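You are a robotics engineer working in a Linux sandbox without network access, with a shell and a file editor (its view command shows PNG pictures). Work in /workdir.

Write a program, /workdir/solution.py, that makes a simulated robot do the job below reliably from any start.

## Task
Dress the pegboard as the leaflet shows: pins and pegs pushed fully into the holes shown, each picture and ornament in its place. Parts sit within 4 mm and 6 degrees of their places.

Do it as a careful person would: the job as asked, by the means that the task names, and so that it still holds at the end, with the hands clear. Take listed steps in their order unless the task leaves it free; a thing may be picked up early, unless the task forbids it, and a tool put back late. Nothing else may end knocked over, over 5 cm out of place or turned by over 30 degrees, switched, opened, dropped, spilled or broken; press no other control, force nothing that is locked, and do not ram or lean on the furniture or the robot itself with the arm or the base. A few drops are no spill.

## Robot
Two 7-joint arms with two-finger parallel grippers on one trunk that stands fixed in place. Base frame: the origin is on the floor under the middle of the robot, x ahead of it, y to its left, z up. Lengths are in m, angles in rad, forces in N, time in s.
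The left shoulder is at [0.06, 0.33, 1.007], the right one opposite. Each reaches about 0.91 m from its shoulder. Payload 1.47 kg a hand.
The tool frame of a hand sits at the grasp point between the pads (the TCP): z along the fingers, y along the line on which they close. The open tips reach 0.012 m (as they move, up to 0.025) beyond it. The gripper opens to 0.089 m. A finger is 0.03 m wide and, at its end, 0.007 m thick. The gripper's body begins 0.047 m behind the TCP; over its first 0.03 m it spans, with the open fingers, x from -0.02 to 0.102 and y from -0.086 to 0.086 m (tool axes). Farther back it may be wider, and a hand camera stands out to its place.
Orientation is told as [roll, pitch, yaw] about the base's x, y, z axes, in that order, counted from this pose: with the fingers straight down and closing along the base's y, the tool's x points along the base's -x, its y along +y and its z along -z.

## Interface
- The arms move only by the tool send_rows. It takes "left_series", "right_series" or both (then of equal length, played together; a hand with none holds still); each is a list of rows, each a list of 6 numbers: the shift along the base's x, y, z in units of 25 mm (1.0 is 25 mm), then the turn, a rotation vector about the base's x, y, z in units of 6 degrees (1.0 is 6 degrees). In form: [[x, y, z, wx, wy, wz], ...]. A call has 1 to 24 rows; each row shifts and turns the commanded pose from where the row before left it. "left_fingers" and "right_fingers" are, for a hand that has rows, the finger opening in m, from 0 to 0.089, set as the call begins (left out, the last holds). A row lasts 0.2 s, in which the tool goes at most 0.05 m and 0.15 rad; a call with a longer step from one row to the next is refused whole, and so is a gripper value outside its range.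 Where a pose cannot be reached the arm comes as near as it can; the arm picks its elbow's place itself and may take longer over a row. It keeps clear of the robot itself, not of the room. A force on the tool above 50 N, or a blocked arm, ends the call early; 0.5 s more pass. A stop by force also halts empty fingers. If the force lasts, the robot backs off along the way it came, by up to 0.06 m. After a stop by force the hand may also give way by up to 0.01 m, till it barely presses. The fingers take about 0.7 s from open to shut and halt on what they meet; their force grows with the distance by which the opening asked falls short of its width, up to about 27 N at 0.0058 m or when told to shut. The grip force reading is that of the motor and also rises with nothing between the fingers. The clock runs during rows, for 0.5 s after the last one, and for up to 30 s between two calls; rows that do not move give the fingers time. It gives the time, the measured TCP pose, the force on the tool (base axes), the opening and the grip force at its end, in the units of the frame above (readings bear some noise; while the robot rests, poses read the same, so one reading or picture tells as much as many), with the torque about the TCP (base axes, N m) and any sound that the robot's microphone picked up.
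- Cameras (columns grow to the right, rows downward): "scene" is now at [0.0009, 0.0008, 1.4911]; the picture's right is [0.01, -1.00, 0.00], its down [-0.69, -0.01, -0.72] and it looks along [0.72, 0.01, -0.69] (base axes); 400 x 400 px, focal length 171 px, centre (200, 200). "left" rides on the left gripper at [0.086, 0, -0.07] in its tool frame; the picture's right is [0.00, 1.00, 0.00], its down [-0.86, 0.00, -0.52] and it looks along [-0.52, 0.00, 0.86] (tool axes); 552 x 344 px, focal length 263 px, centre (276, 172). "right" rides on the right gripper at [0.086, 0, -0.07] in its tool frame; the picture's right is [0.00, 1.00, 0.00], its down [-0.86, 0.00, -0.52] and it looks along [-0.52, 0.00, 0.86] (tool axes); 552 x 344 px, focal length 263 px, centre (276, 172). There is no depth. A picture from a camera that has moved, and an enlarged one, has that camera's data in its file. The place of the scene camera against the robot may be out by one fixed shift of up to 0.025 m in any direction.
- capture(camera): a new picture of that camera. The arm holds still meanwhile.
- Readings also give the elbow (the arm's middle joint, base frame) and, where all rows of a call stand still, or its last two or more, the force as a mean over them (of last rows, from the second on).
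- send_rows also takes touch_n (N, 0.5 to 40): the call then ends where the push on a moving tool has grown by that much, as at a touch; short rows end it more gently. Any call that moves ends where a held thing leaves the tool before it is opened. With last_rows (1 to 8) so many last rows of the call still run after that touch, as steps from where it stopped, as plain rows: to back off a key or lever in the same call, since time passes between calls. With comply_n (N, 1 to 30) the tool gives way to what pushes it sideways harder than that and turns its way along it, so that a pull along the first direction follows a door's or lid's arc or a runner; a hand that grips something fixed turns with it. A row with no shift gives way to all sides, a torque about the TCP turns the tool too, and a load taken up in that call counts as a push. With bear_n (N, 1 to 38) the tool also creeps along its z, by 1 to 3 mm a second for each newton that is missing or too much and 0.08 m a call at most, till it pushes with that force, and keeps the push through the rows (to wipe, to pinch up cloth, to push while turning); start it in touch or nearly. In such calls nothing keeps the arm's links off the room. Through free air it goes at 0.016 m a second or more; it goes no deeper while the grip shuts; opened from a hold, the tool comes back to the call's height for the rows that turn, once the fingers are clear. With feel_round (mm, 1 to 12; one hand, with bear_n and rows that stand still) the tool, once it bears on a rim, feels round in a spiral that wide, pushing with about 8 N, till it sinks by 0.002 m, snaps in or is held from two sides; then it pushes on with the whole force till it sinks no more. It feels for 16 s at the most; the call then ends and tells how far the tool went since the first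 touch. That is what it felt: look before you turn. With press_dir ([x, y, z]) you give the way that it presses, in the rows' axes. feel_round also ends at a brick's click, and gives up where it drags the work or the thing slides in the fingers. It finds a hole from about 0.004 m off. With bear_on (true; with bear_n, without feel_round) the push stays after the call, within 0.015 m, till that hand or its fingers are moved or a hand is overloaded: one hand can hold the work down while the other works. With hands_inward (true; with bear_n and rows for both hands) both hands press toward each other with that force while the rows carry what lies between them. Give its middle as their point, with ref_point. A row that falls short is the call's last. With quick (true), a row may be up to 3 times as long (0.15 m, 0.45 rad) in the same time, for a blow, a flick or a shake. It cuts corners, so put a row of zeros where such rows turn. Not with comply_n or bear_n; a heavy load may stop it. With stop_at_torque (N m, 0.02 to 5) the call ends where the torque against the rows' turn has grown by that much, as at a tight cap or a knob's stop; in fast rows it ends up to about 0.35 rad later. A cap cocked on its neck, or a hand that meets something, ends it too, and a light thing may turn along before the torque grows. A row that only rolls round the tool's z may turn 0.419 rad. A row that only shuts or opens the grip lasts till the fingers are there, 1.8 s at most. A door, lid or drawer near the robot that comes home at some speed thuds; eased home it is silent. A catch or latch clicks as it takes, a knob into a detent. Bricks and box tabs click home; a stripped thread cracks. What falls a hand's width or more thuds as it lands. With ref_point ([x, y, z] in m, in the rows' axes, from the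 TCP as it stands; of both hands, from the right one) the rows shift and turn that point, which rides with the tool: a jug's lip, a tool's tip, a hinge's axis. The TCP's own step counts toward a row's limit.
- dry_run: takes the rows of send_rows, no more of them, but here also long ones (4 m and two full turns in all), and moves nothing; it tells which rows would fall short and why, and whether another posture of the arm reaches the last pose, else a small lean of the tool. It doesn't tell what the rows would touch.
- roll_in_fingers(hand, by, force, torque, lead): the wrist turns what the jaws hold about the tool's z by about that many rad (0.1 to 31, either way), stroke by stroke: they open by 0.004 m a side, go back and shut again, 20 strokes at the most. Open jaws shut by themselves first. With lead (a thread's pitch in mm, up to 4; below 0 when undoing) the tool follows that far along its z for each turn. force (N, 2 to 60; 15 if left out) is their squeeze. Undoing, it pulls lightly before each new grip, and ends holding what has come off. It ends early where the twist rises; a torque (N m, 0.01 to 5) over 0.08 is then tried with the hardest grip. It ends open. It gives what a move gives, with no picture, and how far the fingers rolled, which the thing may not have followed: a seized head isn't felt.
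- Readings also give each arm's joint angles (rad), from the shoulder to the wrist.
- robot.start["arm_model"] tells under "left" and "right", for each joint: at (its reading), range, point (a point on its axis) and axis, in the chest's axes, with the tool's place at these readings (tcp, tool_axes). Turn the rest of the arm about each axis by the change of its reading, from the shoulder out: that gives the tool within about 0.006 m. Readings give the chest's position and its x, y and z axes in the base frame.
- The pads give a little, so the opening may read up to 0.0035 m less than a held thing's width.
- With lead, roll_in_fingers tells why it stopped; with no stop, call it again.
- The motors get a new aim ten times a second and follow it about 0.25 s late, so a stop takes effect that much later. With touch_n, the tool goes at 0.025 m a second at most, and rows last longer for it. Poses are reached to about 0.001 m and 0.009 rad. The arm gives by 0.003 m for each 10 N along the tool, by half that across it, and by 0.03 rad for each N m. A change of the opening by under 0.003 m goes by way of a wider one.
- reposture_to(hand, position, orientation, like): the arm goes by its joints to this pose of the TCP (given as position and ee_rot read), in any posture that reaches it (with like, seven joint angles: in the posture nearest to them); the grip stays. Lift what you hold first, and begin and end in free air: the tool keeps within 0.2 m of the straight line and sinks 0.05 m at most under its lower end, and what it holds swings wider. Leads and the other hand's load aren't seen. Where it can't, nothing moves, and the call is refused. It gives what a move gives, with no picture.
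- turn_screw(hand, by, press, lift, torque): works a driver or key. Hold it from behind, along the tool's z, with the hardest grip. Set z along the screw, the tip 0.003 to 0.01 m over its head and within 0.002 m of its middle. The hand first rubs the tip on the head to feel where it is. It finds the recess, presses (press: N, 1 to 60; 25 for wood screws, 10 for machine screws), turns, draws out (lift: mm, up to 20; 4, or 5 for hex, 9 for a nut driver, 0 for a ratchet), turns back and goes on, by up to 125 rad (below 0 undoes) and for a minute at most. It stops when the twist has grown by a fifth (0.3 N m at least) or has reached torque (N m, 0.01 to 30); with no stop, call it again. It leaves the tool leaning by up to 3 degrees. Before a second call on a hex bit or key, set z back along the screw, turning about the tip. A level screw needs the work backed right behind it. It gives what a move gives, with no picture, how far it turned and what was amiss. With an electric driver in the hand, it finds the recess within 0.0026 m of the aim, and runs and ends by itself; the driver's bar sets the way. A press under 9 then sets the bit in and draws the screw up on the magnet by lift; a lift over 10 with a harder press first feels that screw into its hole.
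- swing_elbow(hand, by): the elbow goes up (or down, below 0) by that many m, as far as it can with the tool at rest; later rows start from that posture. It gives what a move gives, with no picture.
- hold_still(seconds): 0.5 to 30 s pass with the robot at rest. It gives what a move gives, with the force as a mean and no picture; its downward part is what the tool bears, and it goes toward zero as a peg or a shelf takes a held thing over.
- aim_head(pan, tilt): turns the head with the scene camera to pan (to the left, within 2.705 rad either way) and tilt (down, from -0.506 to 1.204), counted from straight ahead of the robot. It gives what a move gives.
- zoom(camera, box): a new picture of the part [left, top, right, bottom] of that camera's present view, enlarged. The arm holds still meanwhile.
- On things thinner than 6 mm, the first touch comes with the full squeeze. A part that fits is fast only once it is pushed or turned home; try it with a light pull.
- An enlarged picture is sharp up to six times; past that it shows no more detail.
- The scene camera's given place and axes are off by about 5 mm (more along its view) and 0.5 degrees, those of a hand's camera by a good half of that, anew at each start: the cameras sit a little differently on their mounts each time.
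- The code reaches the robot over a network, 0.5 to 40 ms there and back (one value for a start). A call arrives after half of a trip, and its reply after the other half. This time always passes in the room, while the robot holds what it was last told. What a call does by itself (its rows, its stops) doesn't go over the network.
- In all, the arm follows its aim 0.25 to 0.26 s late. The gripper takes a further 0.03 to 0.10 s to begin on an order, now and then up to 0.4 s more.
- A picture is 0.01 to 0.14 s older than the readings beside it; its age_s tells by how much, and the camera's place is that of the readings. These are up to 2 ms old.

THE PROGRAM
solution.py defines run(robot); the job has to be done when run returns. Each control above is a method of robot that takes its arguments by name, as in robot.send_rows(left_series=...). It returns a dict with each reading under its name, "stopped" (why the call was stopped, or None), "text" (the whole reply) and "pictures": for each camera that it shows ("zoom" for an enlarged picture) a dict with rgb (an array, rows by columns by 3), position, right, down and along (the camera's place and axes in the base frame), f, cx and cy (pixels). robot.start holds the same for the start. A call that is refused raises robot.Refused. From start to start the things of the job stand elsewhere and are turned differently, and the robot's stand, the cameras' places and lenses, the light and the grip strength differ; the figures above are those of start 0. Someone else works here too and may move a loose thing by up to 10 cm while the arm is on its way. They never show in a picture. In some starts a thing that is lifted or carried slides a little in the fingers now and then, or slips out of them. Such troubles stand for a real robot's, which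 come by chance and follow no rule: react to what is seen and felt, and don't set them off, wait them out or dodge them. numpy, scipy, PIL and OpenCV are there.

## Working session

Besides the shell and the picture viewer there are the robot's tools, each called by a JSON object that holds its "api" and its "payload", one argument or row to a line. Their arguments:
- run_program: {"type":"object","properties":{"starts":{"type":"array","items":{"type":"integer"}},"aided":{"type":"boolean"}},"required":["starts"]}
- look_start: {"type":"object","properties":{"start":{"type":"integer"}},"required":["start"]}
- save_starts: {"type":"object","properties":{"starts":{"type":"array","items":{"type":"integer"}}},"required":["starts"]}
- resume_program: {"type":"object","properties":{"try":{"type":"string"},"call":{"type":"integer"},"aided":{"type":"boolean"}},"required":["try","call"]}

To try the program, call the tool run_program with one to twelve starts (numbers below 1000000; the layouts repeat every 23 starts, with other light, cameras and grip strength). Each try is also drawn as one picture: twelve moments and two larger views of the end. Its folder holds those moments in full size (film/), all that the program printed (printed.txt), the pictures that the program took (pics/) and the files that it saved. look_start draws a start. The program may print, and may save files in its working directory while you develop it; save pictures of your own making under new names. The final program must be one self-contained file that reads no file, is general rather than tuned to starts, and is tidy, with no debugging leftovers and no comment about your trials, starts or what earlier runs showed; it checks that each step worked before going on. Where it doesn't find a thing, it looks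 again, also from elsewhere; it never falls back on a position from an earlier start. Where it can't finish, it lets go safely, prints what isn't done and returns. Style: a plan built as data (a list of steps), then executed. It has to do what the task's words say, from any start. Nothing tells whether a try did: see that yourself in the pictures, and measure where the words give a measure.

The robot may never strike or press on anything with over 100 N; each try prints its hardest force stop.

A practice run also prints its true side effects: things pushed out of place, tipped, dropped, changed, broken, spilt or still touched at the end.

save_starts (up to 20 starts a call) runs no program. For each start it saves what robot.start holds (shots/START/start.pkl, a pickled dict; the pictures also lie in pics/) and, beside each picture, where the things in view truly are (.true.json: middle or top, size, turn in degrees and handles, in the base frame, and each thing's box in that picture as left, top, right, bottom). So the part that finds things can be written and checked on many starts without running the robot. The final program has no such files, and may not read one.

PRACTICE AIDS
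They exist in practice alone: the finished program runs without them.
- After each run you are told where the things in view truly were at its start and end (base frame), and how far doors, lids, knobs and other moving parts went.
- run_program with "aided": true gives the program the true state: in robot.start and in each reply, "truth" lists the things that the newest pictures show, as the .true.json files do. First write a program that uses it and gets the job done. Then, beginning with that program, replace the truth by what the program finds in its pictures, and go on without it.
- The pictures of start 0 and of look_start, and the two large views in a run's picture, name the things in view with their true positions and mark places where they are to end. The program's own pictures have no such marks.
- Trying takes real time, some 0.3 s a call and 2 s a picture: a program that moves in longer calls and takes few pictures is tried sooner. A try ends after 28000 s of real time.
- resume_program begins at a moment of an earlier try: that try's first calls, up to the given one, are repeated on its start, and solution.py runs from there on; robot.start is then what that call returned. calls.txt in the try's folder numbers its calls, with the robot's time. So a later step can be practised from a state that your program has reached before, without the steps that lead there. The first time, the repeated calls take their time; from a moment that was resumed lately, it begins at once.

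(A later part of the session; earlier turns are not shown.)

```bash
cd /workdir; cat src/a_head.py src/b_kin.py src/b_shapes.py
```

```text
"""Dress the pegboard as the leaflet shows.

The hands calibrate their cameras on the board's holes and survey the table. Then the steps of PLAN are
done in the leaflet's order: each part is measured from close by, picked up, measured again in the fingers,
fitted by feel and checked by sight.
"""
import itertools
from collections import Counter, namedtuple
from dataclasses import dataclass, field

import cv2
import numpy as np
from scipy.optimize import least_squares
from scipy.spatial.transform import Rotation

# ---------------------------------------------------------------------------------------------- the plan
# Board frame: the origin is the middle hole of the top row; x goes into the board, y to the left, z up.

Step = namedtuple("Step", "action kind y z")
COLUMN, ROW = 0.065, 0.070


def hole(column, row):
    return (3 - column) * COLUMN, -row * ROW


PLAN = [
    Step("push in", "pin", *hole(6, 2)),
    Step("push in", "pin", *hole(4, 2)),
    Step("push in", "pin", *hole(3, 1)),
    Step("push in", "pin", *hole(2, 0)),
    Step("push in", "pin", *hole(0, 0)),
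    Step("hang", "poppy", *hole(6, 2)),
    Step("hang", "boat", *hole(4, 2)),
    Step("hang", "pear", *hole(3, 1)),
    Step("hang", "house", *hole(2, 0)),
    Step("hang", "fern", *hole(0, 0)),
    Step("push in", "peg", *hole(6, 1)),
    Step("push in", "peg", *hole(4, 1)),
    Step("push in", "peg", *hole(2, 3)),
    Step("push in", "peg", *hole(0, 3)),
    Step("lay on", "shelf", *hole(1, 3)),
    Step("lay on", "shelf", *hole(5, 1)),
    Step("stand", "vase", 0.175, -3 * ROW + 0.018),
    Step("stand", "candle", 0.085, -3 * ROW + 0.018),
    Step("stand", "cactus", -0.085, -ROW + 0.018),
    Step("stand", "jar", -0.175, -ROW + 0.018),
]

HOLES = np.array([(0.0, *hole(column, row)) for row in range(4) for column in range(7)])
HOLE_RADIUS, HOLE_DEPTH = 0.0062, 0.022
TABLE_BELOW_TOP_ROW, TABLE_FRONT, TABLE_SIDE, FOOT_HEIGHT = 0.305, -0.3, 0.7, 0.006
HANDS = ("left", "right")
X, Y, Z = np.eye(3)


class Setback(Exception):
    """A step did not go as planned and has to be begun again."""


# ---------------------------------------------------------------------------------------------- geometry

def unit(v):
    return v / np.linalg.norm(v, axis=-1, keepdims=True)


def wrap(angle):
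    return (angle + np.pi) % (2 * np.pi) - np.pi


def turn(vector):
    return Rotation.from_rotvec(vector).as_matrix()


def turn_of(matrix):
    return Rotation.from_matrix(matrix).as_rotvec()


def about(axis, angle):
    """Rotation matrices about the axis 0, 1 or 2, for one angle or an array of them."""
    angle = np.asarray(angle, float)
    i, j = (axis + 1) % 3, (axis + 2) % 3
    m = np.zeros(angle.shape + (3, 3))
    m[..., axis, axis] = 1
    m[..., i, i] = m[..., j, j] = np.cos(angle)
    m[..., j, i] = np.sin(angle)
    m[..., i, j] = -m[..., j, i]
    return m


class Pose:
    """A rigid transform; `a @ b` chains two and `a(points)` maps points."""

    def __init__(self, p=(0, 0, 0), R=np.eye(3)):
        self.p, self.R = np.array(p, float), np.array(R, float)

    def __matmul__(self, other):
        return Pose(self(other.p), self.R @ other.R)

    def __call__(self, points):
        return np.asarray(points, float) @ self.R.T + self.p

    @property
    def inv(self):
        return Pose(-self.p @ self.R, self.R.T)

    def shifted(self, by):
        return Pose(self.p + by, self.R)

    def towards(self, other, share):
        return Pose(self.p + share * (other.p - self.p), turn(share * turn_of(other.R @ self.R.T)) @ self.R)

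    def gap(self, other):
        """Distance and angle to another pose."""
        return np.linalg.norm(other.p - self.p), np.linalg.norm(turn_of(other.R @ self.R.T))


def small_pose(six):
    return Pose(six[:3], turn(six[3:6]))


FINGERS_DOWN = np.diag([-1.0, 1.0, -1.0])


def from_angles(angles):
    return Rotation.from_euler("xyz", angles).as_matrix() @ FINGERS_DOWN


def to_angles(R):
    m = R @ FINGERS_DOWN
    yaw = np.arctan2(m[1, 0], m[0, 0])
    m = about(2, -yaw) @ m
    return [float(np.arctan2(-m[1, 2], m[1, 1])), float(np.arctan2(-m[2, 0], m[0, 0])), float(yaw)]


# ---------------------------------------------------------------------------------------------- the arms' shape

CAMERA_MOUNT = Pose((0.086, 0, -0.07), np.array([[0, 1, 0], [-0.8566, 0, -0.516], [-0.516, 0, 0.8566]]).T)
WIDE_OPEN = 0.089


def tip_depth(opening):
    """How far the fingertips reach beyond the TCP; they move on an arc."""
    return np.sqrt(0.055 ** 2 - (opening / 2 - 0.009) ** 2) - 0.0299


def hand_balls(opening):
    """Balls (x, y, z, radius) that cover a hand in its tool frame; the first PAD_BALLS are the pads."""
    tip, half = tip_depth(opening), opening / 2
    knuckle = np.arcsin((half - 0.009) / 0.055) + 0.4
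    pads = [(x, half + 0.0035, tip - z, 0.0037) for x in (-0.0115, 0, 0.0115) for z in (0.0035, 0.011)]
    pads += [(x, half + 0.006, tip - 0.021, 0.0065) for x in (-0.009, 0.009)]
    pads += [(x, half + 0.008, tip - 0.032, 0.008) for x in (-0.008, 0.008)]
    links = [(0.006, half + 0.012, tip - 0.046, 0.011), (-0.006, half + 0.012, tip - 0.046, 0.011),
             (0, half + 0.027, tip - 0.061, 0.013),
             (0, 0.035 + 0.044 * np.sin(knuckle), 0.044 * np.cos(knuckle) - 0.091, 0.012),
             (0, 0.034, -0.068, 0.025), (0, 0.024, -0.094, 0.034), (0, 0.045, -0.137, 0.013)]
    body = [(0, 0, -0.068, 0.025), (0, 0, -0.125, 0.044), (0, 0, -0.16, 0.043), (0, 0, -0.195, 0.043),
            (0, 0, -0.232, 0.048), (0.088, 0, -0.072, 0.022), (0.066, 0, -0.088, 0.009), (0.05, 0, -0.1, 0.009)]
    mirrored = [(x, side * y, z, r) for x, y, z, r in pads + links for side in (1, -1)]
    return np.array(mirrored + body)


PAD_BALLS = 20


def finger_corners(opening):
    """Corners of the finger on the tool's +y side."""
    sections = [(0, 0, 0.007), (0.04, 0, 0.02), (0.065, 0.012, 0.045)]
    return np.array([(x, opening / 2 + y, tip_depth(opening) - back) for back, *ys in sections for y in ys
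                     for x in (-0.015, 0.015)])


class Chain:
    """Forward and closed-form inverse kinematics of one arm."""

    def __init__(self, model, chest):
        points, axes = np.vstack([model["point"], model["tcp"]]), unit(np.array(model["axis"]))
        for j, reading in enumerate(model["at"]):
            back = turn(-reading * axes[j])
            points[j + 1:] = (points[j + 1:] - points[j]) @ back.T + points[j]
            axes[j:] = axes[j:] @ back.T
        self.sign, self.shoulder = np.sign(axes[0, 2]), points[0] + chest
        self.upper, self.fore, self.hand = [(points[b] - points[a]) * (1, 0, 1) for a, b in ((0, 3), (3, 5), (5, 7))]
        self.low, self.high = np.array(model["range"]).T

    def frames(self, q):
        """Elbow, wrist, TCP, forearm axes and tool axes for an array of postures."""
        s = self.sign
        upper = about(2, s * q[:, 0]) @ about(1, q[:, 1]) @ about(2, s * q[:, 2])
        fore = upper @ about(1, q[:, 3])
        cuff = fore @ about(2, s * q[:, 4])
        hand = cuff @ about(1, q[:, 5])
        elbow = self.shoulder + upper @ self.upper
        wrist = elbow + fore @ self.fore
        return elbow, wrist, wrist + hand @ self.hand, cuff, hand @ about(2, s * q[:, 6] + np.pi)

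    def pose(self, q):
        _, _, tcp, _, axes = self.frames(q[None])
        return Pose(tcp[0], axes[0])

    def link_balls(self, q):
        """Centres (postures x balls x 3) and radii of balls that cover the arm's links."""
        elbow, wrist, tcp, cuff, axes = self.frames(q)
        side, along = cuff[:, :, 1], cuff[:, :, 2]
        centres = [wrist + 0.025 * side, wrist - 0.025 * side, (wrist + tcp - 0.22 * axes[:, :, 2]) / 2]
        centres += [wrist - d * along for d in (0.07, 0.14, 0.21, 0.28)]
        centres += [self.shoulder + share * (elbow - self.shoulder) for share in (1, 0.6)]
        return np.stack(centres, 1), np.array([0.052, 0.052, 0.05, 0.075, 0.075, 0.065, 0.065, 0.08, 0.075])

    def postures(self, pose, count=72, margin=0.2):
        """Joint angles that reach a pose, sampled along the last joint."""
        s, q7 = self.sign, np.linspace(self.low[6] + margin, self.high[6] - margin, count)
        hand = pose.R @ about(2, -s * q7 - np.pi)
        reach = pose.p - hand @ self.hand - self.shoulder
        a, b = np.linalg.norm(self.upper), np.linalg.norm(self.fore)
        bend = ((reach ** 2).sum(1) - a * a - b * b) / (2 * a * b)
        q4 = np.arccos(bend.clip(-1, 1)) + np.arcsin(self.upper[0] / a) - np.arcsin(self.fore[0] / b)
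        in_fore, in_hand = about(1, -q4) @ self.upper + self.fore, np.einsum("nij,ni->nj", hand, reach)
        lean = in_fore[:, 2] / np.hypot(in_hand[:, 0], in_hand[:, 2])
        valid, found = (bend < 0.96) & (abs(lean) < 1), []
        for side in (1, -1):
            q6 = np.arctan2(-in_hand[:, 0], in_hand[:, 2]) + side * np.arccos(lean.clip(-1, 1))
            cuff = hand @ about(1, -q6)
            in_cuff = np.einsum("nij,ni->nj", cuff, reach)
            q5 = np.arctan2(in_fore[:, 1], in_fore[:, 0]) - np.arctan2(in_cuff[:, 1], in_cuff[:, 0])
            m = cuff @ about(2, -q5) @ about(1, -q4)
            q1, q3 = np.arctan2(m[:, 1, 2], m[:, 0, 2]), np.arctan2(m[:, 2, 1], -m[:, 2, 0])
            for flip in (0, np.pi):
                q2 = np.arccos(m[:, 2, 2].clip(-1, 1)) * np.cos(flip)
                angles = [wrap(s * q1 + flip), q2, wrap(s * q3 + flip), q4, wrap(s * q5), wrap(q6 - 0.7) + 0.7, q7]
                found.append(np.stack(angles, 1)[valid])
        q = np.concatenate(found)
        return q[self.slack(q) >= margin - 1e-6]

    def slack(self, q):
        return np.minimum(q - self.low, self.high - q).min(-1)

    def follow(self, q, poses):
        """The postures that least joint motion gives along a list of poses, or None if it fails."""
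        trail = []
        for pose in poses:
            for _ in range(12):
                _, _, tcp, _, axes = self.frames(np.vstack([q, q + 1e-5 * np.eye(7)]))
                error = np.r_[pose.p - tcp[0], 0.3 * turn_of(pose.R @ axes[0].T)]
                if np.linalg.norm(error) < 5e-4:
                    break
                spin = axes[1:] @ axes[0].T
                jacobian = np.c_[tcp[1:] - tcp[0], 0.3 * spin[:, (2, 0, 1), (1, 2, 0)]].T / 1e-5
                q = q + jacobian.T @ np.linalg.solve(jacobian @ jacobian.T + 1e-4 * np.eye(6), error)
            else:
                return None
            if self.slack(q) < 0.08:
                return None
            trail.append(q)
        return np.array(trail)


class Room:
    """Boxes and cylinders to keep clear of: (pose, half sizes, whether round about its z)."""

    def __init__(self, solids):
        self.centres = np.array([pose.p for pose, _, _ in solids])
        self.axes = np.array([pose.R for pose, _, _ in solids])
        self.halves = np.array([half for _, half, _ in solids])
        self.round = np.array([is_round for _, _, is_round in solids])

    def distance(self, points):
        """Signed distance from each point to the nearest solid."""
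        flat = points.reshape(-1, 3)
        low, high = flat.min(0) - 0.13, flat.max(0) + 0.13
        nearest = np.full(len(flat), 0.13)
        for centre, axes, half, is_round in zip(self.centres, self.axes, self.halves, self.round):
            extent = abs(axes) @ half
            if (centre + extent < low).any() or (centre - extent > high).any():
                continue
            x, y, z = abs((flat - centre) @ axes).T
            x, y = (np.hypot(x, y) - half[0], -1.0) if is_round else (x - half[0], y - half[1])
            z = z - half[2]
            outside = np.sqrt(np.maximum(x, 0) ** 2 + np.maximum(y, 0) ** 2 + np.maximum(z, 0) ** 2)
            nearest = np.minimum(nearest, outside + np.minimum(np.maximum(np.maximum(x, y), z), 0))
        return nearest.reshape(points.shape[:-1])

    def clearance(self, poses, balls):
        """Clearance of each ball at each of the poses that carry them."""
        axes, places = np.array([pose.R for pose in poses]), np.array([pose.p for pose in poses])
        return self.distance(np.einsum("nij,bj->nbi", axes, balls[:, :3]) + places[:, None]) - balls[:, 3]


# ---------------------------------------------------------------------------------------------- the parts
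# Round parts have their axis along z and their foot at the origin. Pictures and shelves have the board's
# axes when they are in place. Measures in this section are in millimetres.

MM = 0.001
Grasp = namedtuple("Grasp", "pose width cost")  # the tool's pose in the part's frame
Rest = namedtuple("Rest", "pose turns usual")  # a way to lie on the table, and how many yaws differ in looks
Spot = namedtuple("Spot", "point colour facing")  # facing is None inside a part of one colour


@dataclass
class Shape:
    bodies: list  # convex sets of vertices; their union has the part's silhouette
    faces: list  # flat outlines that show as edges, counter-clockwise from outside
    solids: list
    spots: list
    rests: list
    twins: list = field(default_factory=lambda: [Pose()])  # moves that leave the part as it was
    grasps: list = field(default_factory=list)
    is_round: bool = False

    def __post_init__(self):
        self.vertices = np.vstack(self.bodies)
        self.middle = (self.vertices.min(0) + self.vertices.max(0)) / 2
        balls = []
        for pose, half, _ in self.solids:
            counts = np.ceil(half / max(half.min(), 0.008) - 0.01).astype(int)
            axes = [(2 * np.arange(n) + 1 - n) * h / n for n, h in zip(counts, half)]
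            centres = pose(np.stack(np.meshgrid(*axes), -1).reshape(-1, 3))
            balls += [(*centre, 1.2 * (half / counts).max()) for centre in centres]
        self.balls = np.array(balls)


def circle(z, radius, count=24):
    angles = np.arange(count) * 2 * np.pi / count
    return np.c_[radius * np.cos(angles), radius * np.sin(angles), np.full(count, z)] * MM


def rectangle(half_x, half_y, z):
    return np.array([(half_x, half_y, z), (-half_x, half_y, z), (-half_x, -half_y, z), (half_x, -half_y, z)]) * MM


def box_faces(half_x, half_y, half_z):
    return [rectangle(*halves) @ (turning @ flip).T for flip in (np.eye(3), about(0, np.pi)) for halves, turning in (
        ((half_x, half_y, half_z), np.eye(3)), ((half_z, half_y, half_x), about(1, np.pi / 2)),
        ((half_x, half_z, half_y), about(0, np.pi / 2)))]


def box(*half):
    return Pose(), np.array(half) * MM, False


def cylinder(bottom, top, radius):
    return Pose((0, 0, (bottom + top) / 2 * MM)), np.array([radius, radius, (top - bottom) / 2]) * MM, True


def spots(colour, points, facing=None):
    return [Spot(np.array(point, float) * MM, colour, facing) for point in points]


def ring_spots(colour, heights, radius):
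    return spots(colour, np.vstack([circle(z, radius, 6) for z in heights]) / MM)


def rest(turning, height, turns, usual=False):
    return Rest(Pose((0, 0, height * MM), turning), turns, usual)


def grasp(point, approach, camera_side, width, depth, cost):
    """The fingertips go `depth` beyond `point` along `approach`."""
    axes = np.c_[camera_side, np.cross(approach, camera_side), approach]
    tcp = np.array(point) * MM + (depth * MM - tip_depth(width * MM)) * approach
    return Grasp(Pose(tcp, axes), width * MM, cost)


def leaning_grasps(height, width, options):
    """Grasps of a round part at a height, for each (lean from its axis in degrees, depth, cost)."""
    return [grasp((0, 0, height), about(1, lean) @ -Z, about(1, lean) @ X, width, depth, cost)
            for degrees, depth, cost in options for lean in np.radians(sorted({degrees, -degrees}))]


def round_shape(runs, solids, spots, grasps, lying, twins=(Pose(),), usual=False):
    """A turned part from convex runs of (height, radius); `lying` is its (tilt, height) on its side."""
    return Shape([np.vstack([circle(*point) for point in run]) for run in runs],
                 [circle(*runs[0][0])[::-1], circle(*runs[-1][-1])], solids, spots,
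                 [rest(np.eye(3), 0, 1, True), rest(about(1, np.radians(lying[0])), lying[1], 36, usual)],
                 [Pose(R=about(2, k * np.pi / 8)) @ twin for twin in twins for k in range(16)], grasps, True)


def pin_shape():
    grasps = leaning_grasps(45.5, 14, [(0, 14, 0), (15, 13, 0.1), (30, 10.5, 0.3), (45, 8.3, 0.6), (60, 7, 1),
                                       (78, 3.4, 2)])
    grasps += leaning_grasps(5, 12, [(90, 4.8, 1)])
    grasps += [grasp((0, 0, 26.5), X, side * Y, 53, 2, 3) for side in (1, -1)]
    return round_shape([[(0, 5), (1.2, 6), (22, 6)], [(22, 8), (24.5, 8), (27, 4)], [(27, 4), (37, 4)],
                        [(37, 4), (40, 7), (50, 7), (53, 5)]], [cylinder(0, 22, 6), cylinder(22, 53, 7.5)],
                       spots("brass", [(0, 0, z) for z in (3, 8, 13, 18, 23, 28, 33, 38, 43, 47, 51)])
                       + ring_spots("not brass", (10, 32), 13), grasps, (88, 7), usual=True)


def peg_shape():
    grasps = leaning_grasps(72, 12, [(0, 14, 0), (15, 13, 0.1), (30, 12, 0.3), (45, 11, 0.6), (60, 10, 1)])
    grasps += leaning_grasps(66, 12, [(85, 3.3, 2), (90, 4.6, 2)])
    return round_shape([[(0, 5), (1.2, 6), (82.8, 6), (84, 5)]], [cylinder(0, 84, 6)],
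                       spots("coal", [(0, 0, z) for z in range(22, 84, 6)]) + ring_spots("not coal", (50,), 13),
                       grasps, (90, 6), (Pose(), Pose((0, 0, 84 * MM), about(0, np.pi))))


def ornament_shape(runs, solids, spots, height, width, lying):
    options = [(55, 11, 0), (40, 11, 0.2), (70, 11, 0.3), (25, 11, 0.6), (60, 6, 0.8), (90, 8, 1), (0, 12, 1)]
    return round_shape(runs, solids, spots, leaning_grasps(height, width, options), lying)


def picture_shape(width, height, frame, *painting):
    y, z = width / 2, height / 2
    ring = Pose((0, 0, (z + 13.3) * MM), about(1, np.pi / 2))
    wire = circle(0, 13.3, 20)
    section = np.vstack([np.eye(3), -np.eye(3), unit(np.array(list(itertools.product((1, -1), repeat=3))))]) * 1.4 * MM
    faces = box_faces(8, y, z)
    bars = [(-8, side * (y - 3.5), share * z) for side in (1, -1) for share in (-0.85, -0.3, 0.3, 0.85)]
    bars += [(-8, share * y, side * (z - 3.5)) for side in (1, -1) for share in (-0.35, 0.35)]
    marks = spots(frame, bars) + spots("brass", ring(wire[2::4]) / MM)
    for colour, points in painting:
        marks += spots(colour, [(-6, side * across, up) for across, up in points for side in (1, -1)], -X)
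    grasps = [grasp((0, 0, up), about(1, lean) @ X, about(1, lean) @ Z * side, width,
                    (5.5 - 15 * abs(np.sin(lean))) / np.cos(lean), cost + 3 * abs(lean) + (side < 0))
              for up, cost in ((z - 20, 0), (z - 12, 0.2), (0, 0.3)) for lean in (0, 0.15, -0.15, 0.3, 0.45)
              for side in (1, -1)]
    grasps += [grasp((0, 0, 12 - z), -X, side * Z, width, 5.5, 2) for side in (1, -1)]
    shape = Shape([np.vstack(faces)] + [ring(np.vstack([a + section, b + section]))
                                        for a, b in zip(wire, np.roll(wire, 1, 0))],
                  faces + [rectangle(z - 7, y - 7, 8) @ about(1, -np.pi / 2).T],
                  [box(8, y, z), (ring, np.array([14.7, 14.7, 1.5]) * MM, True)], marks,
                  [rest(about(1, np.pi / 2), 8, 72, True), rest(about(1, -np.pi / 2), 8, 72)], grasps=grasps)
    shape.ring = ring.p
    return shape


def shelf_shape():
    grasps = [grasp((0, along, 0), side * Z, camera * Y, 56, 6, 0.1) for along in (52, -52) for side in (1, -1)
              for camera in (1, -1)]
    grasps += [grasp((-28, along, 0), X, camera * Y, 18, 24, abs(along) / 50) for along in (0, 20, -20)
               for camera in (1, -1)]
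    faces = box_faces(28, 90, 9)
    inside = [(x, y, 5) for x in (-22, 0, 22) for y in (-84, -50, -17, 17, 50, 84)]
    around = [(x, y, 5) for x in (-36, 36) for y in (-70, 0, 70)] + [(0, 98, 5), (0, -98, 5)]
    return Shape([np.vstack(faces)], faces, [box(28, 90, 9)], spots("oak", inside) + spots("not oak", around),
                 [rest(np.eye(3), 9, 72, True)], [Pose(), Pose(R=about(2, np.pi))], grasps)


def block_shape():
    faces = box_faces(40, 115, 14)
    inside = [(x, y, 12) for x in (-35, 0, 35) for y in (-109, -72, -24, 24, 72, 109)]
    around = [(x, y, 12) for x in (-50, 50) for y in (-90, 0, 90)] + [(0, 123, 12), (0, -123, 12)]
    return Shape([np.vstack(faces)], faces, [box(40, 115, 14)], spots("beech", inside) + spots("not beech", around),
                 [rest(np.eye(3), 14, 72, True)])


SHAPES = {
    "block": block_shape(),
    "shelf": shelf_shape(),
    "boat": picture_shape(58, 76, "red", ("sky", [(16, 12), (16, 3), (6, 27)]), ("blue", [(5, -26), (16, -22)])),
    "house": picture_shape(58, 76, "gold", ("pale", [(15, 25), (5, 26), (18, 15)]), ("lawn", [(6, -26), (16, -25)])),
    "poppy": picture_shape(58, 76, "green", ("cream", [(17, 26), (18, -8), (17, -26)]), ("scarlet", [(8, 5), (7, 15)])),
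    "fern": picture_shape(58, 76, "black", ("cream", [(16, 26), (17, 14), (18, 2), (17, -26), (6, -27)])),
    "pear": picture_shape(50, 50, "white", ("slate", [(13, 12), (14, 3)]), ("yellow", [(3, -2), (4, -8)])),
    "vase": ornament_shape([[(0, 12.2), (8, 17.3), (20, 18.8), (36, 14.3), (50, 8)], [(50, 8), (60, 9.3)]],
                           [cylinder(0, 38, 18.8), cylinder(38, 60, 12)],
                           ring_spots("blue", (10, 22), 13) + ring_spots("blue", (48,), 5), 22, 37, (100, 17)),
    "candle": ornament_shape([[(0, 17.8), (46, 17.8), (48.5, 16.5)]], [cylinder(0, 56, 18)],
                             ring_spots("wax", (6, 24, 43), 13) + ring_spots("not wax", (4, 24, 44), 32), 30, 35.5, (90, 17.8)),
    "cactus": ornament_shape([[(0, 14.5), (26, 18)], [(26, 19.5), (32, 19.5)],
                              [(32, 11), (39, 14), (48, 14), (55, 10), (60, 3)]],
                             [cylinder(0, 32, 19.5), cylinder(32, 60, 14)],
                             ring_spots("clay", (8, 18), 13) + ring_spots("leaf", (47,), 8), 27, 39, (80, 18.5)),
    "jar": ornament_shape([[(0, 18), (3, 20.2), (36, 20.2), (40, 17.5)], [(40, 17.5), (44.5, 17.5)],
                           [(44.5, 4.5), (52, 4.5)]], [cylinder(0, 52, 20.2)],
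                          ring_spots("ochre", (6, 22, 38), 14), 26, 40.4, (90, 20.2)),
    "peg": peg_shape(),
    "pin": pin_shape(),
}
SOCKETS = {"peg": [np.array([22, y, -2]) * MM for y in (-72, -24, 24, 72)],
           "pin": [np.array([-22, y, -2]) * MM for y in (-96, -48, 0, 48, 96)]}
STOCK = Counter(["block"] + [step.kind for step in PLAN])


@dataclass(eq=False)
class Part:
    kind: str
    pose: Pose
    step: Step = None  # set once the part is in its place

    @property
    def shape(self):
        return SHAPES[self.kind]

    @property
    def middle(self):
        return self.pose(self.shape.middle)

    def solids(self):
        return [(self.pose @ pose, half, is_round) for pose, half, is_round in self.shape.solids]
```

```bash
cd /workdir; cat src/c_view.py src/c_zfit.py
```

```text
# ---------------------------------------------------------------------------------------------- pictures

def stated_pose(picture):
    axes = np.array([picture["right"], picture["down"], picture["along"]], float).T
    return Pose(picture["position"], Rotation.from_matrix(axes).as_matrix())


class View:
    """A picture with its camera's place: what carries the camera, and how the camera sits on it."""

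    def __init__(self, camera, picture, carrier, mounts, opening=None):
        self.camera, self.carrier, self.mounts = camera, carrier, mounts
        self.rgb = np.ascontiguousarray(picture["rgb"])
        self.f, self.centre = picture["f"], np.array([picture["cx"], picture["cy"]]) - 0.5
        self.size = np.array(self.rgb.shape[1::-1])
        self.clear = np.ones(self.rgb.shape[:2], np.float32)
        if opening is not None:
            for side in (1, -1):
                self.blank(self.clear, [carrier(finger_corners(opening) * (1, side, 1))], 2)

    @property
    def pose(self):
        return self.carrier @ self.mounts[self.camera]

    def project(self, points, pose=None):
        local = (pose or self.pose).inv(points)
        return self.centre + self.f * local[..., :2] / np.maximum(local[..., 2:], 1e-3)

    def inside(self, pixels, border=2):
        return ((pixels >= border) & (pixels <= self.size - 1 - border)).all(-1)

    def scale(self, point):
        """Pixels per metre at a point."""
        return self.f / max(self.pose.inv(point)[2], 1e-3)

    def blank(self, image, bodies, margin):
        """Set an image to zero where convex bodies show."""
        for body in bodies:
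            hull = cv2.convexHull(np.rint(self.project(body)).clip(-9999, 9999).astype(np.int32))
            cv2.fillConvexPoly(image, hull, 0)
            cv2.polylines(image, [hull], True, 0, margin)


def sample(image, pixels):
    """Bilinear values of an image at an array of (column, row) places; 0 outside."""
    places = pixels.reshape(len(pixels), -1, 2).clip(-9999, 9999).astype(np.float32)
    return cv2.remap(image, places, None, cv2.INTER_LINEAR).reshape(pixels.shape[:-1] + image.shape[2:])


# ---------------------------------------------------------------------------------------------- the board

def board_pose(x, y, z, yaw):
    return Pose((x, y, z), about(2, yaw))


def search_board(view, spans, step):
    """The board pose, among a grid of x, y, z and yaw spans, whose holes fall on the most dark spots."""
    radius = HOLE_RADIUS * view.scale(np.mean(spans[:3], axis=1))
    light = np.log(view.rgb[..., 0].astype(np.float32) + 10)
    size = int(5 * radius) | 1
    closed = cv2.morphologyEx(cv2.GaussianBlur(light, (0, 0), 0.3 * radius), cv2.MORPH_CLOSE, np.ones((size, size)))
    spots = cv2.GaussianBlur(light, (0, 0), 2.0 * radius) - cv2.GaussianBlur(light, (0, 0), 0.7 * radius)
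    spots = np.clip(spots, -0.1, 0.1) * (closed - light > -0.1)
    xs, ys, zs = [np.arange(low, high + 1e-9, pitch) for (low, high), pitch in zip(spans, (3 * step, step, step))]
    places = np.stack(np.meshgrid(xs, ys, zs), -1).reshape(-1, 3)
    best = (-np.inf, None)
    for yaw in np.arange(spans[3][0], spans[3][1] + 1e-9, 0.04):
        total = np.zeros(len(places))
        for offset in HOLES @ about(2, yaw).T:
            column, row = np.rint(view.project(places + offset)).astype(int).T
            total += spots[row.clip(0, view.size[1] - 1), column.clip(0, view.size[0] - 1)]
        best = max(best, (total.max(), (*places[total.argmax()], yaw)), key=lambda pair: pair[0])
    return board_pose(*best[1]), best[0] / (0.1 * len(HOLES))


def measure_holes(view, board, play):
    """Indices and picture places of the holes that show a clean rim within `play` of where they should."""
    light = view.rgb[..., :2].astype(np.float32).mean(2)
    angles = np.linspace(0, 2 * np.pi, 24, endpoint=False)
    rays = np.stack([0 * angles, np.cos(angles), np.sin(angles)], 1)
    radii = np.linspace(0.4, 1.7, 40) * HOLE_RADIUS
    offsets = np.linspace(-play, play, 15)
    shifts = np.stack(np.meshgrid([0], offsets, offsets), -1).reshape(-1, 3)
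    indices, places = [], []
    for index, centre in enumerate(HOLES):
        if not view.inside(view.project(board(centre + (play + 2 * HOLE_RADIUS) * rays))).all():
            continue
        inner, outer = [sample(light, view.project(board(centre + shifts[:, None] + share * HOLE_RADIUS * rays)))
                        for share in (0.6, 1.5)]
        centre = centre + shifts[np.argmax(np.sort(outer, 1)[:, 3] - inner.mean(1))]
        for _ in range(2):
            profile = sample(light, view.project(board(centre + rays[:, None] * radii[:, None])))
            wood, dark = profile[:, -6:].mean(1), profile[:, 5:11].mean(1)
            share = ((wood[:, None] - profile) / np.maximum(wood - dark, 1)[:, None]).clip(0, 1)
            rim = radii[8] + (share[:, 8:].sum(1) - 0.5) * (radii[1] - radii[0])
            clean = (dark < 0.8 * wood) & (abs(wood / np.median(wood).clip(1) - 1) < 0.2)
            if clean.sum() < 17:
                break
            terms = np.c_[rays[clean, 1:], np.ones(clean.sum())]
            fit = np.linalg.lstsq(terms, rim[clean], rcond=None)[0]
            centre = centre + (0, *fit[:2])
        else:
            if abs(fit[2] - HOLE_RADIUS) < 0.001 and np.std(terms @ fit - rim[clean]) < 0.0005:
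                indices.append(index)
                places.append(view.project(board(centre)))
    return np.array(indices, int), np.reshape(places, (-1, 2))


def calibrate(sightings, board, mounts):
    """Board pose and camera mounts that fit all (view, hole indices, picture places) best."""
    spread = np.concatenate([[0.02] * 3 + [0.01] * 3 if camera == "scene" else [0.003] * 3 + [0.006] * 3
                             for camera in mounts])

    def unpack(x):
        return board_pose(*x[:4]), {camera: mount @ small_pose(x[4 + 6 * i:])
                                    for i, (camera, mount) in enumerate(mounts.items())}

    def misses(x):
        pose, moved = unpack(x)
        errors = [(view.project(pose(HOLES[indices]), view.carrier @ moved[view.camera]) - places).ravel()
                  / (0.6 if view.camera == "scene" else 0.25) for view, indices, places in sightings]
        return np.concatenate(errors + [x[4:] / spread])

    start = np.r_[board.p, turn_of(board.R)[2], 0 * spread]
    fit = least_squares(misses, start, loss="soft_l1", x_scale=0.001)
    return *unpack(fit.x), np.median(abs(fit.fun))


# ---------------------------------------------------------------------------------------------- measuring a part

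def along_polygon(corners, pixels, spacing):
    """Points at even steps round a polygon as it shows in a picture, and the picture's normals there."""
    sides = np.roll(pixels, -1, 0) - pixels
    lengths = np.linalg.norm(sides, axis=1) + 1e-9
    ends = np.cumsum(lengths)
    steps = np.arange(spacing / 2, ends[-1], spacing)
    side = np.searchsorted(ends, steps)
    share = 1 - (ends[side] - steps) / lengths[side]
    points = corners[side] + share[:, None] * (np.roll(corners, -1, 0) - corners)[side]
    return points, (sides[:, ::-1] * (1, -1) / lengths[:, None])[side]


def outline(shape, pose, view, room):
    """Points of a part (base frame) that should show as edges, with their normals in the picture."""
    spacing = max(0.0015 * view.scale(pose(shape.middle)), 3)
    hulls = []
    for body in shape.bodies:
        pixels = view.project(pose(body))
        order = cv2.convexHull(pixels.astype(np.float32), returnPoints=False).ravel()
        hulls.append((pose(body[order]), pixels[order]))
    points, normals = map(np.vstack, zip(*[along_polygon(*hull, spacing) for hull in hulls]))
    beside, covered = view.project(points) + normals, np.zeros(len(points), bool)
    for _, pixels in hulls:
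        outward = (np.roll(pixels, -1, 0) - pixels)[:, ::-1] * (1, -1)
        covered |= (beside @ outward.T <= (pixels * outward).sum(1)).all(1)
    found, eye = [(points[~covered], normals[~covered])], view.pose.p
    for face in map(pose, shape.faces):
        if unit(np.cross(face[1] - face[0], face[2] - face[1])) @ unit(eye - face[0]) > 0.1:
            found.append(along_polygon(face, view.project(face), 1.5 * spacing))
    points, normals = map(np.vstack, zip(*found))
    shown = sample(view.clear, view.project(points)) > 0.99 if len(points) else np.zeros(0, bool)
    points, normals = points[shown], normals[shown]
    if len(points):
        rays = points[:, None] + unit(eye - points)[:, None] * np.geomspace(0.002, 0.09, 12)[:, None]
        shown = room.distance(rays).min(1) > -0.0003
        points, normals = points[shown], normals[shown]
    return points, normals


def edges_near(view, pixels, normals, reach):
    """Offsets (pixels) and strengths (0 to 1) of the clearest edges across each outline point."""
    offsets = np.arange(-reach - 3, reach + 4)
    places = (pixels[:, None, None] + normals[:, None, None] * offsets[:, None, None]
              + (normals[:, ::-1] * (1, -1))[:, None, None] * np.array([-1.5, 0, 1.5])[:, None])
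    colours = sample(view.rgb.astype(np.float32), places.clip(0, view.size - 1)).mean(2)
    change = (2 * (colours[:, 3:-1] - colours[:, 1:-3]) + colours[:, 4:] - colours[:, :-4]) / 3
    level = colours[:, 2:-2].mean(2) + 25
    slope = np.hypot(change.mean(2), 2.5 * change.std(2))
    before, here, after = slope[:, :-2], slope[:, 1:-1], slope[:, 2:]
    contrast = here / level[:, 1:-1] * ((here > before) & (here >= after))
    exact = offsets[3:-3] + (after - before) / (2 * np.maximum(2 * here - before - after, 1e-6))
    best = np.argsort(-contrast, axis=1)[:, :5]
    contrast = np.take_along_axis(contrast, best, 1)
    return np.take_along_axis(exact, best, 1).clip(-reach, reach), contrast ** 2 / (contrast ** 2 + 0.08 ** 2)


def freedom(shifts=(), turns=()):
    """Ways in which a part may have moved: rows of (shift, turn about its middle), each at its full extent."""
    return np.array([np.r_[shift, 0, 0, 0] for shift in shifts] + [np.r_[0, 0, 0, axis] for axis in turns])


def fit_edges(shape, pose, views, ways, room):
    """The pose within `ways` whose outline lies best on edges, and the share of the outline that does."""
    middle, random = pose(shape.middle), np.random.default_rng(0)
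    radius = np.linalg.norm(shape.vertices - shape.middle, axis=1).max()
    extent = np.max(np.linalg.norm(ways[:, :3], axis=1) + radius * np.linalg.norm(ways[:, 3:], axis=1))

    def moved(amounts):
        shift = amounts @ ways
        return Pose(middle + shift[:3], turn(shift[3:])) @ pose.shifted(-middle)

    amounts, share = np.zeros(len(ways)), 0.0
    for span in (1, 0.4, 0.15, 0, 0):
        rates, offsets, strengths, widths = [], [], [], []
        for view in views:
            points, normals = outline(shape, moved(amounts), view, room)
            if len(points):
                pixels, scale = view.project(points), view.scale(middle)
                motion = ways[:, None, :3] + np.cross(ways[:, None, 3:], points - middle)
                rates.append(((view.project(points + 1e-3 * motion) - pixels) * normals).sum(2).T / 1e-3)
                offset, strength = edges_near(view, pixels, normals, int(span * extent * scale) + 6)
                offsets.append(offset)
                strengths.append(strength)
                widths.append(np.full((len(points), 1), np.hypot(0.9, max(span * extent / 10, 0.0003) * scale)))
        if sum(map(len, rates)) < 12:
            return pose, None
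        rates, offsets, strengths, widths = map(np.vstack, (rates, offsets, strengths, widths))
        if span:
            trials = random.uniform(-span, span, (min(12 ** len(ways), 4000), len(ways)))
            some = random.permutation(len(rates))[:200]
            misses = (offsets[some] - (trials @ rates[some].T)[..., None]).astype(np.float32) / widths[some]
            support = (strengths[some] / (1 + misses ** 2)).max(2).mean(1)
            amounts = amounts + trials[np.argmax(support - 0.03 * ((amounts + trials) ** 2).sum(1))]
            continue
        change = np.zeros(len(ways))
        for _ in range(4):
            support = strengths * np.exp(-0.5 * ((offsets - (rates @ change)[:, None]) / widths) ** 2)
            weights = support.max(1) / widths[:, 0] ** 2 * min(1, 40 / len(rates))
            aims = offsets[np.arange(len(rates)), support.argmax(1)]
            change = np.linalg.solve(rates.T * weights @ rates + 4 * np.eye(len(ways)),
                                     rates.T * weights @ aims - 4 * amounts)
        amounts, share = amounts + change, support.max(1).mean()
    return moved(amounts), share


# ---------------------------------------------------------------------------------------------- finding the parts

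# Logarithms of red/green, blue/green and brightness, less those of the table; then the spread of brightness.
COLOURS = {
    "table": (0, 0, -0.05, 0.4), "beech": (0.36, -0.15, 0.42, 0.35), "oak": (0.44, -0.2, 0.3, 0.25),
    "brass": (0.4, -0.85, -0.3, 0.9), "gold": (0.39, -0.55, 0.25, 0.35), "ochre": (0.43, -0.8, 0.05, 0.4),
    "yellow": (0.33, -0.9, 0.45, 0.3), "black": (0.24, 0.09, -0.4, 0.3), "coal": (0.31, -0.08, -0.95, 0.35), "slate": (0.08, 0.16, -0.2, 0.35),
    "white": (0.2, 0.12, 0.92, 0.2), "cream": (0.22, 0.05, 0.82, 0.2), "pale": (0.18, 0.1, 0.8, 0.25),
    "wax": (0.24, 0.03, 0.6, 0.35), "sky": (0.1, 0.2, 0.76, 0.2), "blue": (-0.16, 0.38, -0.2, 0.4),
    "red": (0.87, 0.03, -0.05, 0.3), "scarlet": (1.3, -0.22, -0.1, 0.3), "clay": (0.77, -0.4, -0.7, 0.6),
    "green": (-0.12, -0.05, -0.03, 0.25), "lawn": (0, -0.43, 0.15, 0.25), "leaf": (-0.12, -0.42, -0.15, 0.3),
}
CELL = 0.002


def tones(view, table):
    """A picture as colour ratios and brightness relative to the table."""
    light = np.log(cv2.GaussianBlur(view.rgb, (0, 0), 0.7).astype(np.float32) + 6)
    image = np.dstack([light[..., 0] - light[..., 1], light[..., 2] - light[..., 1], light.mean(2)])
    grid = np.mgrid[TABLE_FRONT:0:0.005, -TABLE_SIDE:TABLE_SIDE:0.005, :1].reshape(3, -1).T
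    pixels = view.project(table(grid))
    shown = sample(view.clear, pixels) > 0.99
    if shown.sum() < 20:
        return image
    seen = sample(image, pixels[shown])
    return image - np.median(seen[seen[:, 0] <= np.percentile(seen[:, 0], 50)], axis=0)


def likeness(image, colour):
    """How like a colour each pixel of an image of tones is, from 0 to 1."""
    *mean, spread = COLOURS[colour]
    spreads = np.array([0.06 + 0.17 * abs(mean[0]), 0.06 + 0.27 * abs(mean[1]), spread], np.float32)
    distance = (((image - np.float32(mean)) / spreads) ** 2).sum(-1)
    return 1 / (1 + (distance / 5) ** 3)


class Survey:
    """What several views show on the table, as maps of colours at given heights."""

    MARGIN = 70

    def __init__(self, views, table):
        self.views, self.table = views, table
        self.tones = [tones(view, table) for view in views]
        self.xs = np.arange(TABLE_FRONT - self.MARGIN * CELL, self.MARGIN * CELL, CELL)
        self.ys = np.arange(-TABLE_SIDE - self.MARGIN * CELL, TABLE_SIDE + self.MARGIN * CELL, CELL)
        self.likeness, self.places, self.layers, self.known = {}, {}, {}, []

    def layer(self, colour, height):
        """The mean likeness to a colour over the views, for each cell at a height."""
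        level = round(height / 0.004)
        if level not in self.places:
            cells = self.table(np.stack(np.broadcast_arrays(self.xs[:, None], self.ys, level * 0.004), -1))
            pixels = [view.project(cells).astype(np.float32) for view in self.views]
            self.places[level] = pixels, sum(sample(view.clear, p) for view, p in zip(self.views, pixels))
        if colour not in self.likeness:
            self.likeness[colour] = [likeness(image, colour) * view.clear for image, view in zip(self.tones, self.views)]
            for part in self.known:
                self.explain(part, colour)
        if (colour, level) not in self.layers:
            pixels, count = self.places[level]
            self.layers[colour, level] = sum(map(sample, self.likeness[colour], pixels)) / np.maximum(count, 1)
        return self.layers[colour, level]

    def explain(self, part, colour):
        """Take a known part out of the maps of a colour that it might be mistaken for."""
        own = [COLOURS[spot.colour][:3] for spot in part.shape.spots if spot.colour in COLOURS]
        if likeness(np.array(own), colour).max() > 0.55:
            for view, image in zip(self.views, self.likeness[colour]):
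                view.blank(image, [part.pose(body) for body in part.shape.bodies], 3)
            self.layers = {key: layer for key, layer in self.layers.items() if key[0] != colour}

    def add(self, part):
        self.known.append(part)
        for colour in self.likeness:
            self.explain(part, colour)

    def shown_spots(self, shape, pose):
        """The spots of a part (pose in the table's frame) that show from above, as (layer, row, column, weight)."""
        shown = [spot for spot in shape.spots if spot.facing is None or (pose.R @ spot.facing)[2] > 0.5]
        count = sum(spot.colour in COLOURS for spot in shown)
        for spot in shown:
            x, y, z = pose(spot.point)
            yield (self.layer(spot.colour.removeprefix("not "), max(z, 0)), round(x / CELL), round(y / CELL),
                   (1 if spot.colour in COLOURS else -0.4) / count)

    def match(self, shape, pose):
        """How well the colours match a part at a pose."""
        local = (self.table.inv @ pose).shifted((-self.xs[0], -self.ys[0], 0))
        return sum(weight * layer[np.clip(i, 0, len(self.xs) - 1), np.clip(j, 0, len(self.ys) - 1)]
                   for layer, i, j, weight in self.shown_spots(shape, local))

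    def guesses(self, shape, way, count=3):
        """The poses at which the colours best match a part that lies in a given way."""
        rows, columns = len(self.xs) - 2 * self.MARGIN, len(self.ys) - 2 * self.MARGIN
        poses = [Pose(R=about(2, k * 2 * np.pi / way.turns)) @ way.pose @ Pose(-shape.middle * (shape.is_round and way.turns > 1))
                 for k in range(way.turns)]
        scores = np.array([sum(weight * layer[self.MARGIN + i:, self.MARGIN + j:][:rows, :columns]
                               for layer, i, j, weight in self.shown_spots(shape, pose)) for pose in poses])
        best, found = scores.max(0), []
        while len(found) < count and best.max() > max(0.3, 0.7 * scores.max()):
            i, j = np.unravel_index(best.argmax(), best.shape)
            found.append(self.table @ poses[scores[:, i, j].argmax()].shifted(
                (self.xs[self.MARGIN + i], self.ys[self.MARGIN + j], 0)))
            best[max(i - 10, 0):i + 11, max(j - 10, 0):j + 11] = 0
        return found

    def find(self, kind, fixtures, anyhow):
        """The most credible part of a kind that is not yet known, or None; `anyhow` it may have toppled."""
        shape, room = SHAPES[kind], Room(fixtures + [solid for part in self.known for solid in part.solids()])
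        poses = [part.pose @ Pose(socket * (side, 1, 1)) for part in self.known if part.kind == "block"
                 for socket in SOCKETS.get(kind, ()) for side in (1, -1)]
        for way in shape.rests:
            if way.usual or anyhow:
                for pose in self.guesses(shape, way):
                    poses.append(rested(shape, pose, Room(fixtures)))
                    if way.turns > 1 and len(shape.twins) in (1, 16):
                        middle = pose(shape.middle)
                        poses.append(Pose(middle, about(2, np.pi)) @ poses[-1].shifted(-middle))
        best = (0.25, None)
        for match, pose in sorted(((self.match(shape, pose), pose) for pose in poses), key=lambda pair: -pair[0]):
            if 0.9 * match > best[0]:
                pose, share = fit_edges(shape, pose, self.views, on_table(shape, pose, 0.005), room)
                credit = max(match, self.match(shape, pose)) * (share or 0)
                if credit > best[0] and room.distance(pose(shape.middle)) > 0.002:
                    best = credit, Part(kind, pose)
        self.credit = best[0]
        return best[1]


def rested(shape, pose, room):
    """A pose raised, if need be, so that the part stands on a foot of the board instead of in it."""
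    below = pose(shape.middle) * (1, 1, 0) + Z * (pose(shape.vertices)[:, 2].min() + 0.003)
    return pose.shifted(FOOT_HEIGHT * Z) if room.distance(below) < 0 else pose


def on_table(shape, pose, play):
    """The ways in which a part can be off while it lies as it does."""
    upright = shape.is_round and abs(pose.R[2, 2]) > 0.9
    radius = np.linalg.norm(shape.vertices - shape.middle, axis=1).max()
    return freedom([play * X, play * Y], [] if upright else [play / radius * Z])


def fixtures(board):
    """The table, the board with the leaflets beside it, its rail and its feet."""
    table = -TABLE_BELOW_TOP_ROW
    boxes = [((0.1, 0, table - 0.1), (0.1 - TABLE_FRONT, 1.5, 0.1)), ((0.3, 0, -0.17), (0.3, 1.5, 0.207)),
             ((0, 0, table + 0.012), (0.004, 0.23, 0.012))]
    boxes += [((-0.066, y, table + FOOT_HEIGHT / 2), (0.067, 0.02, FOOT_HEIGHT / 2)) for y in (-0.19, 0.19)]
    return [(board @ Pose(centre), np.array(half), False) for centre, half in boxes]
```

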